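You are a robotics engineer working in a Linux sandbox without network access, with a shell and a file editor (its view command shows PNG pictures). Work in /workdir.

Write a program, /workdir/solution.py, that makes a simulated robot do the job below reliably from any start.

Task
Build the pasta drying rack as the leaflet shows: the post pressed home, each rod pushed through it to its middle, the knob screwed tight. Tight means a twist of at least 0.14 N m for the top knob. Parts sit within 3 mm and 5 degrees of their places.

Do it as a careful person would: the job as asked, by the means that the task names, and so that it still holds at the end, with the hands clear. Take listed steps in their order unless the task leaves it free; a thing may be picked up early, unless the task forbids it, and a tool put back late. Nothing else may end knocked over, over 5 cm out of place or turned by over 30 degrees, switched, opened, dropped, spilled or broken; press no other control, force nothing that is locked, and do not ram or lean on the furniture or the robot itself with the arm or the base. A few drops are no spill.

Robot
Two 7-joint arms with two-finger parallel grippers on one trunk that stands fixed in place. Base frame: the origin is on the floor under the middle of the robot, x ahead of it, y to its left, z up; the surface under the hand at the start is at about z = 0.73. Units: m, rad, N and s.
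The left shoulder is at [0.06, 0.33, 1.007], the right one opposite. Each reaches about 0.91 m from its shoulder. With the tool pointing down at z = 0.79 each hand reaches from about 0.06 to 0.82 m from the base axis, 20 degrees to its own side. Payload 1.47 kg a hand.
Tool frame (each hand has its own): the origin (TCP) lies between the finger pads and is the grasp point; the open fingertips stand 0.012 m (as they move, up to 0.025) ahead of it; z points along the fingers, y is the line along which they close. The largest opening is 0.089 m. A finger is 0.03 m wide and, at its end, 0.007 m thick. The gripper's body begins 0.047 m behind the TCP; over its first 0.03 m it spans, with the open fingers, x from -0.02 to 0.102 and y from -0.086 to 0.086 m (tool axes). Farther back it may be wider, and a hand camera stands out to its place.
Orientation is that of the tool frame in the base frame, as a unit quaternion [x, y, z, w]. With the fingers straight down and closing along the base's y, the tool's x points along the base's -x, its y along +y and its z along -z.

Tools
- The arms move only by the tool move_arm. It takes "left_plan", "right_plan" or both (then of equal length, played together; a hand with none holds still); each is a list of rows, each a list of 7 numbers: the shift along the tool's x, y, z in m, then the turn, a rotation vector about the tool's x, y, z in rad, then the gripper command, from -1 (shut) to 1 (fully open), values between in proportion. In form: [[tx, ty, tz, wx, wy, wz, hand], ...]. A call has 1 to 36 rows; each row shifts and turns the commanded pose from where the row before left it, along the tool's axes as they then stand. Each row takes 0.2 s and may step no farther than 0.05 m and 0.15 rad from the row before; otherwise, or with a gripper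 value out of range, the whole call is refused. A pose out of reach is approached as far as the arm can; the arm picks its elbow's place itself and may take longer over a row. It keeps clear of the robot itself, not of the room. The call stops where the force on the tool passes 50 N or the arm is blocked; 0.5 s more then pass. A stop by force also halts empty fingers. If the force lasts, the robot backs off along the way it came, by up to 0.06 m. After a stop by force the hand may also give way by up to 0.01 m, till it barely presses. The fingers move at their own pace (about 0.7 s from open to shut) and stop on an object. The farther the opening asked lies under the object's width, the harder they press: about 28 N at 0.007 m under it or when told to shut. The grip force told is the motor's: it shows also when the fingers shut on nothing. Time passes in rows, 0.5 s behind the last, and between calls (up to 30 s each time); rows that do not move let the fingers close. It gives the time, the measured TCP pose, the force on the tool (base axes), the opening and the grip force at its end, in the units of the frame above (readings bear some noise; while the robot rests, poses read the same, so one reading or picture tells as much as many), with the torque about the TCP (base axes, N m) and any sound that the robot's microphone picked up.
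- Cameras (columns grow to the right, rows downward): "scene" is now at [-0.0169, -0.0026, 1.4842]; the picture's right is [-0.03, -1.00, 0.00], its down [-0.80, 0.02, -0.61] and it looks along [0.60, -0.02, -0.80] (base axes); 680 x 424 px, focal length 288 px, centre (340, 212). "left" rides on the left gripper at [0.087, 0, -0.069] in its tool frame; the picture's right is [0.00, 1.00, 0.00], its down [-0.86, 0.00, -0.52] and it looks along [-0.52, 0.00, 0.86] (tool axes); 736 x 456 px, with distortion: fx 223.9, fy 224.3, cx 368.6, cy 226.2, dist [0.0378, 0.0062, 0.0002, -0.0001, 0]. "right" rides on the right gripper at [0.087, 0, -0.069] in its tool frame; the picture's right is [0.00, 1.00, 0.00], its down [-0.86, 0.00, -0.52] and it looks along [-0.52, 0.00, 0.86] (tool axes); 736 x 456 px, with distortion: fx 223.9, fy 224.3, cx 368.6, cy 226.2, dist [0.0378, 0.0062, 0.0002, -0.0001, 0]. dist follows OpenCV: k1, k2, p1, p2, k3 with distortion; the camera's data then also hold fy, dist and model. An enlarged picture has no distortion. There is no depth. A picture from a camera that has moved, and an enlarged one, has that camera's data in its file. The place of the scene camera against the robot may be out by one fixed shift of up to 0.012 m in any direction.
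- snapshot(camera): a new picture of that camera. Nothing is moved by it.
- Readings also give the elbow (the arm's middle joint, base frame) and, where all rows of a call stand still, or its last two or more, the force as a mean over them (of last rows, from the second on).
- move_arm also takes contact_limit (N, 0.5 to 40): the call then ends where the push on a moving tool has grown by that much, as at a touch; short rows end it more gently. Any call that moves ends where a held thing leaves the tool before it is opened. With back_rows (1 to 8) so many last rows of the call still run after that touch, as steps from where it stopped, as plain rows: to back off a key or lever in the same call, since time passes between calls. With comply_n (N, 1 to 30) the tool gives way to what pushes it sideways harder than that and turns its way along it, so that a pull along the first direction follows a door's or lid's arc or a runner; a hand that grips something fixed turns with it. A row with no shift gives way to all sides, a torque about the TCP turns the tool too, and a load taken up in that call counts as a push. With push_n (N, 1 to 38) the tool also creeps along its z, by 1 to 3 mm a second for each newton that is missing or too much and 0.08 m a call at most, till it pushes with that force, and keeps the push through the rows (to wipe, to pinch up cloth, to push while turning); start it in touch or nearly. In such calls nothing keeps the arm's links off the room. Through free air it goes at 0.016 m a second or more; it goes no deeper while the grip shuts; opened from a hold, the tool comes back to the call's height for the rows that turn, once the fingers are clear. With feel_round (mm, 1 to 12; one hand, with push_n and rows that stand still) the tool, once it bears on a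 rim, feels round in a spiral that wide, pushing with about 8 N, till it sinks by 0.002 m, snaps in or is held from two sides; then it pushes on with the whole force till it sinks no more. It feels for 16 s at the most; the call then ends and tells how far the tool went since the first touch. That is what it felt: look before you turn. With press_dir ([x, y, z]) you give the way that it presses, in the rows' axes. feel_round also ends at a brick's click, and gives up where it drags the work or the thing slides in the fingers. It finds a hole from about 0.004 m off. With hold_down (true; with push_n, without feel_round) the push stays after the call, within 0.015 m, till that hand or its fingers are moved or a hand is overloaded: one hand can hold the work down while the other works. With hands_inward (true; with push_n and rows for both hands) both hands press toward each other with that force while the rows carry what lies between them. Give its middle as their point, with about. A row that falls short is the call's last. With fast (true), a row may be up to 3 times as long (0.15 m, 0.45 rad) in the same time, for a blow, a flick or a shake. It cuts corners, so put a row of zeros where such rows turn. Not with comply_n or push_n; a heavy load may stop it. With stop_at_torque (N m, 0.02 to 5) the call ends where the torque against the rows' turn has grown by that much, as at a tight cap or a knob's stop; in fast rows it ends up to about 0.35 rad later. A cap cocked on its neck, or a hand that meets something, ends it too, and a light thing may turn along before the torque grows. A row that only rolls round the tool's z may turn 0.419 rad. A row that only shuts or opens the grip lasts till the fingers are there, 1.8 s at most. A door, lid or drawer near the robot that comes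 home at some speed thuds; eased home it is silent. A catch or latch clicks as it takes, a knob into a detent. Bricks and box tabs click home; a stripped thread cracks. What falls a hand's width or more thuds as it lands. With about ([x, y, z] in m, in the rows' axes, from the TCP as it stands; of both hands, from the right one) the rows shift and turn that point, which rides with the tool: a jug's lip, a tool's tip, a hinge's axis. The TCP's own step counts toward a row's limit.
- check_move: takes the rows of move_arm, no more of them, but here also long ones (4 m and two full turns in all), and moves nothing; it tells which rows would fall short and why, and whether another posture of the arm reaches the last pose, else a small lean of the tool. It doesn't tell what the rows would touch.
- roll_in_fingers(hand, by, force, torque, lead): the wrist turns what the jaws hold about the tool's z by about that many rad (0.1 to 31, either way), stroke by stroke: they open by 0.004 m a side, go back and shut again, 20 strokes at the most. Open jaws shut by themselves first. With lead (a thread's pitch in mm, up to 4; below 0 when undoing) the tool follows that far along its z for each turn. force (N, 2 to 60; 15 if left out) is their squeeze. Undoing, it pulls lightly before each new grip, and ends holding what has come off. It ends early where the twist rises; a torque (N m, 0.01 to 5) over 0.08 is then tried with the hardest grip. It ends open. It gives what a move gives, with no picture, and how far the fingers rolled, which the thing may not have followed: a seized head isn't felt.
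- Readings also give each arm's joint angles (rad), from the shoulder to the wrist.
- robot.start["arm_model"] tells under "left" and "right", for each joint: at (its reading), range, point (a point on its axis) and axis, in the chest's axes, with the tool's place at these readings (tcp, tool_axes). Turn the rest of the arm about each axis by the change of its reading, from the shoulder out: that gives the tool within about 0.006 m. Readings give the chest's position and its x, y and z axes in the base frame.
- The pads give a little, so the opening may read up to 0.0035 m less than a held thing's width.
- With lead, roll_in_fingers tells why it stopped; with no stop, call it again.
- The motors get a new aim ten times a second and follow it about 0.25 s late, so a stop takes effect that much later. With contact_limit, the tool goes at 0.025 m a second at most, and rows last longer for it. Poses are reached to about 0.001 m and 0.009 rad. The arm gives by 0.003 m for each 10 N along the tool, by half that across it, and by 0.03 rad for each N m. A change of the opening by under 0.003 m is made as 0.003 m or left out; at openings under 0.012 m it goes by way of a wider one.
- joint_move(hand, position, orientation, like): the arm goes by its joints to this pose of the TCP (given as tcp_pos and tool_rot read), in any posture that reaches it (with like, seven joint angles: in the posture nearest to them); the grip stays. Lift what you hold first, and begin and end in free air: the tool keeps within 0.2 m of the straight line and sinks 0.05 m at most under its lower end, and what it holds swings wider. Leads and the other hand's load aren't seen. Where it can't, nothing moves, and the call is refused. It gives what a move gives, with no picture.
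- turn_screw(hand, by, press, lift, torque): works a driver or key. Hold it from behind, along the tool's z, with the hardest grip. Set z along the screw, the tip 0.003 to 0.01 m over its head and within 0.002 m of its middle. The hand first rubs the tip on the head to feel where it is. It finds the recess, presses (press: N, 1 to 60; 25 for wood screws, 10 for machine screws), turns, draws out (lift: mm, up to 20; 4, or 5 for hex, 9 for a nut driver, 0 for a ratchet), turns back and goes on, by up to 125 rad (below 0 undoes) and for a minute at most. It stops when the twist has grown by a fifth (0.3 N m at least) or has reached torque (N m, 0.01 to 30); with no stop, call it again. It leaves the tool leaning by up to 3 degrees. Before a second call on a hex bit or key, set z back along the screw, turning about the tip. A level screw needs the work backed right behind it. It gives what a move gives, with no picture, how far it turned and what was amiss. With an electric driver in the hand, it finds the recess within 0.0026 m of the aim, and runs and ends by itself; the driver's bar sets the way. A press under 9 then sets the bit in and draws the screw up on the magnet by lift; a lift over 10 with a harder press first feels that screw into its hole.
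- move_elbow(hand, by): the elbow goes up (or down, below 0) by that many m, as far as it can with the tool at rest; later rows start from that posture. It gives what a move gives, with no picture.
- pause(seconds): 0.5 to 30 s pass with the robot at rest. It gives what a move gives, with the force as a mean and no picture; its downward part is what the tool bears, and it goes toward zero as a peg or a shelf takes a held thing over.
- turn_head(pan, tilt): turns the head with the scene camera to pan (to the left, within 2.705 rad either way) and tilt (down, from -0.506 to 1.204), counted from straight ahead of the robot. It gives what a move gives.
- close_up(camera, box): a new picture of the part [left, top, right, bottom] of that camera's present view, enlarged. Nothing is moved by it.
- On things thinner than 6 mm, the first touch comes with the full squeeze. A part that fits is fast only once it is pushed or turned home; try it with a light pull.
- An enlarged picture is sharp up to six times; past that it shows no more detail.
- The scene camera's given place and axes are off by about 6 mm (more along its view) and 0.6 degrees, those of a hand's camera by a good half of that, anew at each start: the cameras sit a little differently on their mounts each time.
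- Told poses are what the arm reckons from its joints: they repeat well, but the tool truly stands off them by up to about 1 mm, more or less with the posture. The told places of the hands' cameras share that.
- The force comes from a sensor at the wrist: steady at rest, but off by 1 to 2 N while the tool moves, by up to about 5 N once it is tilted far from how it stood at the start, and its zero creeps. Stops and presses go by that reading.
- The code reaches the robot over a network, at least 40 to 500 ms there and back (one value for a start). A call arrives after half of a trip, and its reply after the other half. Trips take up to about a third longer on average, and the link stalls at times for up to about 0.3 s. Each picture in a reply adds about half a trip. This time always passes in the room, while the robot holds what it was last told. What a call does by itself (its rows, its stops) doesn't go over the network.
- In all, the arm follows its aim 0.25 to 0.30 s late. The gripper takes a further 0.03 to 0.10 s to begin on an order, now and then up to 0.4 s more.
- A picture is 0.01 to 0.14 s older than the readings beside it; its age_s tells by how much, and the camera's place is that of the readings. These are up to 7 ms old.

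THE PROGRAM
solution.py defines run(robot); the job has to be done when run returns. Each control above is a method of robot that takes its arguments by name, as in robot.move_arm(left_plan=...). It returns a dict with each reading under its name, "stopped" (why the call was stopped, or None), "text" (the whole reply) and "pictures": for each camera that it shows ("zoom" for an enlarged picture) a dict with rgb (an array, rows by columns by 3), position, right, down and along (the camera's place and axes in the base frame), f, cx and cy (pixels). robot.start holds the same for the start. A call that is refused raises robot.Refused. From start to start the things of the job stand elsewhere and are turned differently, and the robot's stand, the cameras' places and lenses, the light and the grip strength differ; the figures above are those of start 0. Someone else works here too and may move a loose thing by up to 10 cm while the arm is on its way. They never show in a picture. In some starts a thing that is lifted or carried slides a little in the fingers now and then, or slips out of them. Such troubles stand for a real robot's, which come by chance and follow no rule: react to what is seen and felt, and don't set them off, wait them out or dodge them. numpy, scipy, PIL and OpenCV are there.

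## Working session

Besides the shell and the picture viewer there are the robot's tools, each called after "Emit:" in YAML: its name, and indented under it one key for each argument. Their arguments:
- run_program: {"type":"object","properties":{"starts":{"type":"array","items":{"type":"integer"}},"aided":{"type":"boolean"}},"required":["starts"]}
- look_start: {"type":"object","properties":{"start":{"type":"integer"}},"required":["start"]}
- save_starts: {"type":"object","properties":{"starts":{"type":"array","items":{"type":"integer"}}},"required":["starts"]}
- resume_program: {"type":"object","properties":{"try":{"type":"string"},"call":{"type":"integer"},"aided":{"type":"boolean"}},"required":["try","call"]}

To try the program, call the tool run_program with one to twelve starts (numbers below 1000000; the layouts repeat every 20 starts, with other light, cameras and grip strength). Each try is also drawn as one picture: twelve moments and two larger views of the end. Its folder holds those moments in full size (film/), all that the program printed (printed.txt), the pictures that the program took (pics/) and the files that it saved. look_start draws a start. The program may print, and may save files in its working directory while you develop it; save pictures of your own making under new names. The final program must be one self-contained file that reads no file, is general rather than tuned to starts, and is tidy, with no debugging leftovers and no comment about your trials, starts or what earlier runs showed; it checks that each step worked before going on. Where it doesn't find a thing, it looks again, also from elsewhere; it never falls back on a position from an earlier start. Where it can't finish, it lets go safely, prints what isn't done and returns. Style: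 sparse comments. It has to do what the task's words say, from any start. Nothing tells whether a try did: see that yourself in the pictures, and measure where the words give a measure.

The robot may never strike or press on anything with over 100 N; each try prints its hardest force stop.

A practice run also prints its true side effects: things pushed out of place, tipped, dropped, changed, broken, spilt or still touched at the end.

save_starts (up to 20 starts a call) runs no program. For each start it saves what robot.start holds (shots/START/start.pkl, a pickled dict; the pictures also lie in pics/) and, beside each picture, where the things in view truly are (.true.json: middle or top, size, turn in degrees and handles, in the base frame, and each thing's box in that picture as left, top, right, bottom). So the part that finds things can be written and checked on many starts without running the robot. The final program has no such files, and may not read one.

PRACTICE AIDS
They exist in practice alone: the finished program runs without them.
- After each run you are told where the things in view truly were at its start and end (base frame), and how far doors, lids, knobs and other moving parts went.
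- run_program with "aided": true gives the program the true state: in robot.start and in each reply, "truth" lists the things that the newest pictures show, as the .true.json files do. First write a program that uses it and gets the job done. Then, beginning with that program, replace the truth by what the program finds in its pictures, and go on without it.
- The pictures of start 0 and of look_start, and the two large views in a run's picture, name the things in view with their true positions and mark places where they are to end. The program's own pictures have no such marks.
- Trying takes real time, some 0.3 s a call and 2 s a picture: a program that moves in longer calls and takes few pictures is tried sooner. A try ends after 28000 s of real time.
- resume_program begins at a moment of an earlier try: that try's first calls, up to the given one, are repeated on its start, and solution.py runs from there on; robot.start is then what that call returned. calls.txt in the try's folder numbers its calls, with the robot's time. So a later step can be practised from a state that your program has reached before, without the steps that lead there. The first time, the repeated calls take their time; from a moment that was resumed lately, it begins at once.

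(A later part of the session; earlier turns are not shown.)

Emit:
run_program:
  starts: [270,271,275,277,278,281]
  aided: true

```text
start 270: the program crashed; ended at 1212 s after 822 calls; force stops 0; side effects: pasta post is still touched; picture: runs/047_start270/film.png
truly, at the start (base frame, m): lower rack foot middle [0.622, -0.063, 0.745], turned -86.0 degrees; notched cross foot middle [0.645, -0.4, 0.753], turned -90.0 degrees; drying rod middle [0.59, 0.364, 0.754], turned 0.0 degrees; drying rod middle [0.59, 0.334, 0.754], turned 0.0 degrees; drying rod middle [0.59, 0.304, 0.754], turned 0.0 degrees; drying rod middle [0.59, 0.274, 0.754], turned 0.0 degrees; drying rod middle [0.59, 0.244, 0.754], turned 0.0 degrees; drying rod middle [0.59, 0.214, 0.754], turned 0.0 degrees; drying rod middle [0.59, 0.186, 0.754], turned 0.0 degrees; drying rod middle [0.59, 0.154, 0.754], turned 0.0 degrees; drying rod middle [0.59, 0.124, 0.754], turned 0.0 degrees; drilled post middle [0.608, -0.307, 0.762], turned -90.0 degrees; top knob middle [0.66, -0.479, 0.745], turned -152.0 degrees; rod board middle [0.59, 0.245, 0.741], turned -90.0 degrees; post board middle [0.605, -0.345, 0.744], turned -90.0 degrees
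truly, at the end (base frame, m): lower rack foot middle [0.514, -0.064, 0.745], turned -163.0 degrees; notched cross foot middle [0.514, -0.064, 0.745], turned -162.0 degrees; drying rod middle [0.514, -0.064, 1.038], turned 97.0 degrees; drying rod middle [0.514, -0.066, 1.018], turned 77.0 degrees; drying rod middle [0.514, -0.064, 0.999], turned 57.0 degrees; drying rod middle [0.514, -0.064, 0.979], turned 37.0 degrees; drying rod middle [0.514, -0.064, 0.96], turned 17.0 degrees; drying rod middle [0.514, -0.064, 0.94], turned -2.0 degrees; drying rod middle [0.514, -0.064, 0.921], turned -22.0 degrees; drying rod middle [0.513, -0.063, 0.901], turned -42.0 degrees; drying rod middle [0.514, -0.064, 0.882], turned -61.0 degrees; drilled post middle [0.514, -0.064, 0.903], turned -163.0 degrees; top knob middle [0.66, -0.479, 0.745], turned -152.0 degrees; rod board middle [0.59, 0.244, 0.741], turned -90.0 degrees; post board middle [0.605, -0.345, 0.744], turned -90.0 degrees
harness: swings {0: (-0.7, 0.04), 3: (-0.7, 0.0), 4: (0.12, -0.05), 7: (-0.35, 0.0)} drop []
rod 1: the rod has slipped
rod 4: the rod has slipped
rod 7: the left hand fell short by 0.231 m (stopped in row 5 (left hand): the held thing left the tool; the commanded pose is now the measured one)
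rod 8: the rod has slipped
the rack is built
Traceback (most recent call last):
  File "solution.py", line 1978, in run
    raise RuntimeError('end of practice harness')
RuntimeError: end of practice harness

start 271: the program crashed; ended at 1323 s after 870 calls; force stops 0; side effects: pasta post is still touched; picture: runs/047_start271/film.png
truly, at the start (base frame, m): lower rack foot middle [0.567, -0.08, 0.745], turned -87.0 degrees; notched cross foot middle [0.54, -0.473, 0.751], turned 158.0 degrees; drying rod middle [0.54, 0.364, 0.754], turned 0.0 degrees; drying rod middle [0.54, 0.334, 0.754], turned 0.0 degrees; drying rod middle [0.54, 0.304, 0.754], turned 0.0 degrees; drying rod middle [0.54, 0.274, 0.754], turned 0.0 degrees; drying rod middle [0.54, 0.244, 0.754], turned 0.0 degrees; drying rod middle [0.54, 0.214, 0.754], turned 0.0 degrees; drying rod middle [0.54, 0.186, 0.754], turned 0.0 degrees; drying rod middle [0.54, 0.154, 0.754], turned 0.0 degrees; drying rod middle [0.54, 0.124, 0.754], turned 0.0 degrees; drilled post middle [0.558, -0.307, 0.762], turned -90.0 degrees; top knob middle [0.375, -0.398, 0.75], turned -111.0 degrees; rod board middle [0.54, 0.245, 0.741], turned -90.0 degrees; post board middle [0.555, -0.345, 0.744], turned -90.0 degrees
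truly, at the end (base frame, m): lower rack foot middle [0.502, -0.057, 0.745], turned -164.0 degrees; notched cross foot middle [0.502, -0.057, 0.745], turned 17.0 degrees; drying rod middle [0.503, -0.056, 1.038], turned 96.0 degrees; drying rod middle [0.502, -0.057, 1.018], turned 76.0 degrees; drying rod middle [0.502, -0.058, 0.999], turned 55.0 degrees; drying rod middle [0.502, -0.057, 0.979], turned 34.0 degrees; drying rod middle [0.503, -0.057, 0.96], turned 14.0 degrees; drying rod middle [0.502, -0.057, 0.94], turned -6.0 degrees; drying rod middle [0.503, -0.057, 0.921], turned -24.0 degrees; drying rod middle [0.503, -0.058, 0.901], turned -45.0 degrees; drying rod middle [0.503, -0.058, 0.882], turned -65.0 degrees; drilled post middle [0.502, -0.057, 0.903], turned -164.0 degrees; top knob middle [0.375, -0.398, 0.75], turned -111.0 degrees; rod board middle [0.54, 0.245, 0.741], turned -90.0 degrees; post board middle [0.555, -0.346, 0.744], turned -90.0 degrees; pasta rack leaflet middle [0.87, -0.065, 0.863], turned -90.0 degrees
harness: swings {1: (-0.7, 0.0), 3: (-0.1, 0.04), 4: (-0.1, -0.05), 7: (0.12, -0.05)} drop []
lay the lower foot: the right hand fell short by 0.109 m (stopped in row 5 (right hand): the held thing left the tool; the commanded pose is now the measured one)
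lay the lower foot: the right hand fell short by 0.073 m (stopped in row 12 (right hand): the held thing left the tool; the commanded pose is now the measured one)
rod 2: the rod has slipped
rod 3: the left hand fell short by 0.073 m (stopped in row 7 (left hand): the held thing left the tool; the commanded pose is now the measured one)
rod 4: the left hand fell short by 0.018 m (stopped in row 5 (left hand): the force on the tool changed by as much as was asked; the commanded pose now lies on the row's line, as far along as the tool got)
rod 9: the rod has slipped
the rack is built
Traceback (most recent call last):
  File "solution.py", line 1978, in run
    raise RuntimeError('end of practice harness')
RuntimeError: end of practice harness

start 275: the program crashed; ended at 1143 s after 738 calls; force stops 0; side effects: pasta post is still touched; picture: runs/047_start275/film.png
truly, at the start (base frame, m): lower rack foot middle [0.569, -0.064, 0.745], turned -91.0 degrees; notched cross foot middle [0.563, -0.482, 0.751], turned -133.0 degrees; drying rod middle [0.54, 0.364, 0.754], turned 0.0 degrees; drying rod middle [0.54, 0.334, 0.754], turned 0.0 degrees; drying rod middle [0.54, 0.304, 0.754], turned 0.0 degrees; drying rod middle [0.54, 0.274, 0.754], turned 0.0 degrees; drying rod middle [0.54, 0.244, 0.754], turned 0.0 degrees; drying rod middle [0.54, 0.214, 0.754], turned 0.0 degrees; drying rod middle [0.54, 0.186, 0.754], turned 0.0 degrees; drying rod middle [0.54, 0.154, 0.754], turned 0.0 degrees; drying rod middle [0.54, 0.124, 0.754], turned 0.0 degrees; drilled post middle [0.558, -0.307, 0.762], turned -90.0 degrees; top knob middle [0.484, -0.251, 0.753], turned -62.0 degrees; rod board middle [0.54, 0.245, 0.741], turned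 -90.0 degrees; post board middle [0.555, -0.345, 0.744], turned -90.0 degrees
truly, at the end (base frame, m): lower rack foot middle [0.491, -0.047, 0.745], turned -164.0 degrees; notched cross foot middle [0.491, -0.047, 0.745], turned -163.0 degrees; drying rod middle [0.491, -0.048, 1.038], turned 97.0 degrees; drying rod middle [0.491, -0.047, 1.018], turned 76.0 degrees; drying rod middle [0.492, -0.046, 0.999], turned 55.0 degrees; drying rod middle [0.491, -0.047, 0.979], turned 35.0 degrees; drying rod middle [0.491, -0.047, 0.96], turned 14.0 degrees; drying rod middle [0.491, -0.047, 0.94], turned -6.0 degrees; drying rod middle [0.49, -0.046, 0.921], turned -25.0 degrees; drying rod middle [0.49, -0.046, 0.901], turned -45.0 degrees; drying rod middle [0.49, -0.046, 0.882], turned -65.0 degrees; drilled post middle [0.491, -0.047, 0.903], turned -164.0 degrees; top knob middle [0.484, -0.251, 0.753], turned -62.0 degrees; rod board middle [0.54, 0.244, 0.741], turned -90.0 degrees; post board middle [0.555, -0.345, 0.744], turned -90.0 degrees; pasta rack leaflet middle [0.87, -0.065, 0.863], turned -90.0 degrees
harness: swings {2: (-0.1, -0.05), 4: (0.12, -0.05), 6: (-0.2, -0.05), 7: (0.12, 0.0)} drop []
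lay the lower foot: the right hand fell short by 0.024 m (stopped in row 20 (right hand): the held thing left the tool; the commanded pose is now the measured one)
rod 2: the left hand fell short by 0.201 m (stopped in row 1 (left hand): the held thing left the tool; the commanded pose is now the measured one)
rod 2: the left hand fell short by 0.139 m (stopped in row 6 (left hand): the held thing left the tool; the commanded pose is now the measured one)
the rack is built
Traceback (most recent call last):
  File "solution.py", line 1978, in run
    raise RuntimeError('end of practice harness')
RuntimeError: end of practice harness

start 277: the program crashed; ended at 1282 s after 816 calls; force stops 0; side effects: pasta post is still touched; picture: runs/047_start277/film.png
truly, at the start (base frame, m): lower rack foot middle [0.56, -0.045, 0.745], turned -101.0 degrees; notched cross foot middle [0.595, -0.4, 0.753], turned -90.0 degrees; drying rod middle [0.54, 0.364, 0.754], turned 0.0 degrees; drying rod middle [0.54, 0.334, 0.754], turned 0.0 degrees; drying rod middle [0.54, 0.304, 0.754], turned 0.0 degrees; drying rod middle [0.54, 0.274, 0.754], turned 0.0 degrees; drying rod middle [0.54, 0.244, 0.754], turned 0.0 degrees; drying rod middle [0.54, 0.214, 0.754], turned 0.0 degrees; drying rod middle [0.54, 0.186, 0.754], turned 0.0 degrees; drying rod middle [0.54, 0.154, 0.754], turned 0.0 degrees; drying rod middle [0.54, 0.124, 0.754], turned 0.0 degrees; drilled post middle [0.558, -0.307, 0.762], turned -90.0 degrees; top knob middle [0.488, -0.483, 0.745], turned 154.0 degrees; rod board middle [0.54, 0.245, 0.741], turned -90.0 degrees; post board middle [0.555, -0.345, 0.744], turned -90.0 degrees
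truly, at the end (base frame, m): lower rack foot middle [0.516, -0.057, 0.745], turned 18.0 degrees; notched cross foot middle [0.516, -0.057, 0.745], turned -161.0 degrees; drying rod middle [0.516, -0.058, 1.038], turned 98.0 degrees; drying rod middle [0.516, -0.058, 1.018], turned 77.0 degrees; drying rod middle [0.516, -0.058, 0.999], turned 56.0 degrees; drying rod middle [0.516, -0.057, 0.979], turned 36.0 degrees; drying rod middle [0.516, -0.057, 0.96], turned 16.0 degrees; drying rod middle [0.515, -0.057, 0.94], turned -4.0 degrees; drying rod middle [0.515, -0.057, 0.921], turned -24.0 degrees; drying rod middle [0.516, -0.057, 0.901], turned -44.0 degrees; drying rod middle [0.516, -0.057, 0.882], turned -64.0 degrees; drilled post middle [0.516, -0.057, 0.903], turned -162.0 degrees; top knob middle [0.488, -0.483, 0.745], turned 154.0 degrees; rod board middle [0.54, 0.244, 0.741], turned -90.0 degrees; pasta rack leaflet middle [0.87, -0.065, 0.863], turned -90.0 degrees; post board middle [0.555, -0.346, 0.744], turned -90.0 degrees
harness: swings {1: (-0.5, -0.05), 3: (-0.7, 0.04), 5: (-0.35, 0.0), 7: (0.25, 0.0)} drop []
rod 2: the rod has slipped
rod 4: the rod has slipped
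rod 6: the rod has slipped
rod 8: the rod has slipped
the rack is built
Traceback (most recent call last):
  File "solution.py", line 1978, in run
    raise RuntimeError('end of practice harness')
RuntimeError: end of practice harness

start 278: the program crashed; ended at 1181 s after 812 calls; force stops 0; side effects: pasta post is still touched; picture: runs/047_start278/film.png
truly, at the start (base frame, m): lower rack foot middle [0.573, -0.083, 0.745], turned -89.0 degrees; notched cross foot middle [0.484, -0.529, 0.745], turned 86.0 degrees; drying rod middle [0.54, 0.314, 0.754], turned 0.0 degrees; drying rod middle [0.54, 0.284, 0.754], turned 0.0 degrees; drying rod middle [0.54, 0.254, 0.754], turned 0.0 degrees; drying rod middle [0.54, 0.224, 0.754], turned 0.0 degrees; drying rod middle [0.54, 0.194, 0.754], turned 0.0 degrees; drying rod middle [0.54, 0.164, 0.754], turned 0.0 degrees; drying rod middle [0.54, 0.136, 0.754], turned 0.0 degrees; drying rod middle [0.54, 0.104, 0.754], turned 0.0 degrees; drying rod middle [0.54, 0.074, 0.754], turned 0.0 degrees; drilled post middle [0.558, -0.357, 0.762], turned -90.0 degrees; top knob middle [0.432, -0.417, 0.753], turned 143.0 degrees; rod board middle [0.54, 0.195, 0.741], turned -90.0 degrees; post board middle [0.555, -0.395, 0.744], turned -90.0 degrees; pasta rack leaflet middle [0.87, -0.115, 0.863], turned -90.0 degrees
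truly, at the end (base frame, m): lower rack foot middle [0.482, -0.126, 0.745], turned -163.0 degrees; notched cross foot middle [0.482, -0.126, 0.745], turned 18.0 degrees; drying rod middle [0.482, -0.125, 1.038], turned 97.0 degrees; drying rod middle [0.482, -0.126, 1.018], turned 76.0 degrees; drying rod middle [0.482, -0.126, 0.999], turned 55.0 degrees; drying rod middle [0.482, -0.126, 0.979], turned 35.0 degrees; drying rod middle [0.482, -0.126, 0.96], turned 15.0 degrees; drying rod middle [0.482, -0.126, 0.94], turned -5.0 degrees; drying rod middle [0.482, -0.126, 0.921], turned -25.0 degrees; drying rod middle [0.482, -0.126, 0.901], turned -45.0 degrees; drying rod middle [0.482, -0.125, 0.882], turned -65.0 degrees; drilled post middle [0.482, -0.126, 0.903], turned -163.0 degrees; top knob middle [0.434, -0.418, 0.753], turned 143.0 degrees; post board middle [0.558, -0.398, 0.744], turned -91.0 degrees; rod board middle [0.54, 0.195, 0.741], turned -90.0 degrees; pasta rack leaflet middle [0.87, -0.115, 0.863], turned -90.0 degrees
harness: swings {0: (0.12, -0.05), 3: (-0.7, -0.05), 5: (-0.35, -0.05), 8: (0.12, 0.04)} drop []
rod 4: the rod has slipped
rod 6: the rod has slipped
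rod 9: the left hand fell short by 0.118 m (stopped in row 22 (left hand): the held thing left the tool; the commanded pose is now the measured one)
the rack is built
Traceback (most recent call last):
  File "solution.py", line 1978, in run
    raise RuntimeError('end of practice harness')
RuntimeError: end of practice harness

start 281: the program crashed; ended at 1343 s after 783 calls; force stops 0; side effects: pasta post is still touched; picture: runs/047_start281/film.png
truly, at the start (base frame, m): lower rack foot middle [0.477, 0.029, 0.745], turned -97.0 degrees; notched cross foot middle [0.507, -0.374, 0.751], turned -54.0 degrees; drying rod middle [0.44, 0.464, 0.754], turned 0.0 degrees; drying rod middle [0.44, 0.434, 0.754], turned 0.0 degrees; drying rod middle [0.44, 0.404, 0.754], turned 0.0 degrees; drying rod middle [0.44, 0.374, 0.754], turned 0.0 degrees; drying rod middle [0.44, 0.344, 0.754], turned 0.0 degrees; drying rod middle [0.44, 0.314, 0.754], turned 0.0 degrees; drying rod middle [0.44, 0.286, 0.754], turned 0.0 degrees; drying rod middle [0.44, 0.254, 0.754], turned 0.0 degrees; drying rod middle [0.44, 0.224, 0.754], turned 0.0 degrees; drilled post middle [0.458, -0.207, 0.762], turned -90.0 degrees; top knob middle [0.289, -0.147, 0.753], turned -88.0 degrees; rod board middle [0.44, 0.345, 0.741], turned -90.0 degrees; pasta rack leaflet middle [0.77, 0.035, 0.863], turned -90.0 degrees; post board middle [0.455, -0.245, 0.744], turned -90.0 degrees
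truly, at the end (base frame, m): lower rack foot middle [0.488, 0.04, 0.745], turned 18.0 degrees; notched cross foot middle [0.488, 0.04, 0.745], turned -161.0 degrees; drying rod middle [0.489, 0.038, 1.038], turned 98.0 degrees; drying rod middle [0.489, 0.035, 1.019], turned 77.0 degrees; drying rod middle [0.489, 0.035, 0.999], turned 57.0 degrees; drying rod middle [0.489, 0.035, 0.98], turned 37.0 degrees; drying rod middle [0.489, 0.036, 0.96], turned 17.0 degrees; drying rod middle [0.489, 0.036, 0.941], turned -3.0 degrees; drying rod middle [0.488, 0.037, 0.921], turned -23.0 degrees; drying rod middle [0.488, 0.037, 0.902], turned -43.0 degrees; drying rod middle [0.489, 0.036, 0.882], turned -63.0 degrees; drilled post middle [0.489, 0.037, 0.904], turned -161.0 degrees; top knob middle [0.289, -0.147, 0.753], turned -88.0 degrees; pasta rack leaflet middle [0.77, 0.035, 0.863], turned -90.0 degrees; rod board middle [0.44, 0.344, 0.741], turned -90.0 degrees; post board middle [0.455, -0.245, 0.744], turned -90.0 degrees
harness: swings {1: (-0.7, 0.04), 3: (-0.5, 0.0), 6: (-0.5, 0.0), 8: (-0.1, 0.04)} drop []
rod 2: the rod has slipped
rod 4: the rod has slipped
rod 7: the rod has slipped
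the rack is built
Traceback (most recent call last):
  File "solution.py", line 1978, in run
    raise RuntimeError('end of practice harness')
RuntimeError: end of practice harness
```

```bash
cd /workdir && cp final_candidate_3.py solution.py && for f in runs/047_*/log.txt; do echo $f; grep -A0 "TEST SWING\|TROUBLE in\| d[0-9]* bad_sight" $f | cut -c1-130; done
```

```text
runs/047_start270/log.txt
  TEST SWING 0 -0.7 0.04
--
  TROUBLE in sight the rod has slipped
  d020 bad_sight [[0.93, 0.82, 0.08, 0.52], [0.93, 0.0, 0.07, 0.43], [0.81, 0.95, 0.94, 0.2]]
--
  TEST SWING 3 -0.7 0.0
--
  TROUBLE in sight the rod has slipped
  d045 bad_sight [[0.85, 0.95, 0.45, 0.55], [0.0, 0.91, 0.41, 0.52], [0.92, 0.93, 0.9, 0.35]]
--
  TEST SWING 4 0.12 -0.05
--
  TROUBLE in travel the left hand fell short by 0.231 m (stopped in row 5 (left hand): the held thing left the tool; the commanded
--
  TEST SWING 7 -0.35 0.0
--
  TROUBLE in sight the rod has slipped
  d090 bad_sight [[0.91, 0.9, 0.45, 0.64], [0.54, 0.33, 0.64, 0.65], [0.93, 0.91, 0.79, 0.37]]
runs/047_start271/log.txt
  TROUBLE in travel the right hand fell short by 0.109 m (stopped in row 5 (right hand): the held thing left the tool; the command
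--
  TROUBLE in travel the right hand fell short by 0.073 m (stopped in row 12 (right hand): the held thing left the tool; the comman
--
  TEST SWING 1 -0.7 0.0
--
  TROUBLE in sight the rod has slipped
  d031 bad_sight [[0.88, 0.87, 0.32, 0.66], [0.85, 0.4, 0.33, 0.75], [0.94, 0.91, 0.93, 0.36]]
--
  TROUBLE in travel the left hand fell short by 0.073 m (stopped in row 7 (left hand): the held thing left the tool; the commanded
--
  TEST SWING 3 -0.1 0.04
--
  TEST SWING 4 -0.1 -0.05
--
  TEST SWING 7 0.12 -0.05
--
  TROUBLE in sight the rod has slipped
  d094 bad_sight [[0.92, 0.74, 0.52, 0.65], [0.0, 0.33, 0.49, 0.72], [0.86, 0.91, 0.79, 0.21]]
runs/047_start275/log.txt
  TROUBLE in travel the right hand fell short by 0.024 m (stopped in row 20 (right hand): the held thing left the tool; the comman
--
  TROUBLE in travel the left hand fell short by 0.201 m (stopped in row 1 (left hand): the held thing left the tool; the commanded
--
  TROUBLE in travel the left hand fell short by 0.139 m (stopped in row 6 (left hand): the held thing left the tool; the commanded
--
  TEST SWING 2 -0.1 -0.05
--
  TEST SWING 4 0.12 -0.05
--
  TEST SWING 6 -0.2 -0.05
--
  TEST SWING 7 0.12 0.0
runs/047_start277/log.txt
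  TEST SWING 1 -0.5 -0.05
--
  TROUBLE in sight the rod has slipped
  d026 bad_sight [[0.87, 0.92, 0.22, 0.62], [0.84, 0.54, 0.11, 0.69], [0.93, 0.96, 0.95, 0.26]]
--
  TEST SWING 3 -0.7 0.04
--
  TROUBLE in sight the rod has slipped
  d044 bad_sight [[0.88, 0.95, 0.37, 0.43], [0.0, 0.91, 0.16, 0.6], [0.91, 0.91, 0.89, 0.3]]
--
  TEST SWING 5 -0.35 0.0
--
  TROUBLE in sight the rod has slipped
  d063 bad_sight [[0.9, 0.94, 0.47, 0.63], [0.0, 0.81, 0.36, 0.57], [0.93, 0.83, 0.87, 0.39]]
--
  TEST SWING 7 0.25 0.0
--
  TROUBLE in sight the rod has slipped
  d082 bad_sight [[0.91, 0.88, 0.56, 0.54], [0.0, 0.61, 0.59, 0.4], [0.93, 0.88, 0.87, 0.45]]
runs/047_start278/log.txt
  TEST SWING 0 0.12 -0.05
--
  TEST SWING 3 -0.7 -0.05
--
  TROUBLE in sight the rod has slipped
  d039 bad_sight [[0.82, 0.93, 0.12, 0.49], [0.0, 0.9, 0.11, 0.59], [0.94, 0.92, 0.9, 0.32]]
--
  TEST SWING 5 -0.35 -0.05
--
  TROUBLE in sight the rod has slipped
  d065 bad_sight [[0.89, 0.91, 0.59, 0.57], [0.0, 0.84, 0.35, 0.61], [0.93, 0.74, 0.82, 0.38]]
--
  TEST SWING 8 0.12 0.04
--
  TROUBLE in travel the left hand fell short by 0.118 m (stopped in row 22 (left hand): the held thing left the tool; the commande
runs/047_start281/log.txt
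  TEST SWING 1 -0.7 0.04
--
  TROUBLE in sight the rod has slipped
  d024 bad_sight [[0.88, 0.89, 0.44, 0.53], [0.85, 0.5, 0.55, 0.67], [0.93, 0.93, 0.93, 0.32]]
--
  TEST SWING 3 -0.5 0.0
--
  TROUBLE in sight the rod has slipped
  d042 bad_sight [[0.88, 0.95, 0.42, 0.65], [0.0, 0.92, 0.54, 0.76], [0.83, 0.88, 0.89, 0.38]]
--
  TEST SWING 6 -0.5 0.0
--
  TROUBLE in sight the rod has slipped
  d068 bad_sight [[0.92, 0.94, 0.0, 0.52], [0.82, 0.82, 0.0, 0.7], [0.93, 0.86, 0.76, 0.25]]
--
  TEST SWING 8 -0.1 0.04
```

```bash
cd /workdir && cmp solution.py final_candidate_3.py && python3 -m py_compile solution.py && echo "solution.py = the version run in batch 046" && grep -c "harness\|TEST \|open(\|truth" solution.py; tail -3 solution.py
```

```text
solution.py = the version run in batch 046
0

def run(robot):
    Job(robot).work()
```

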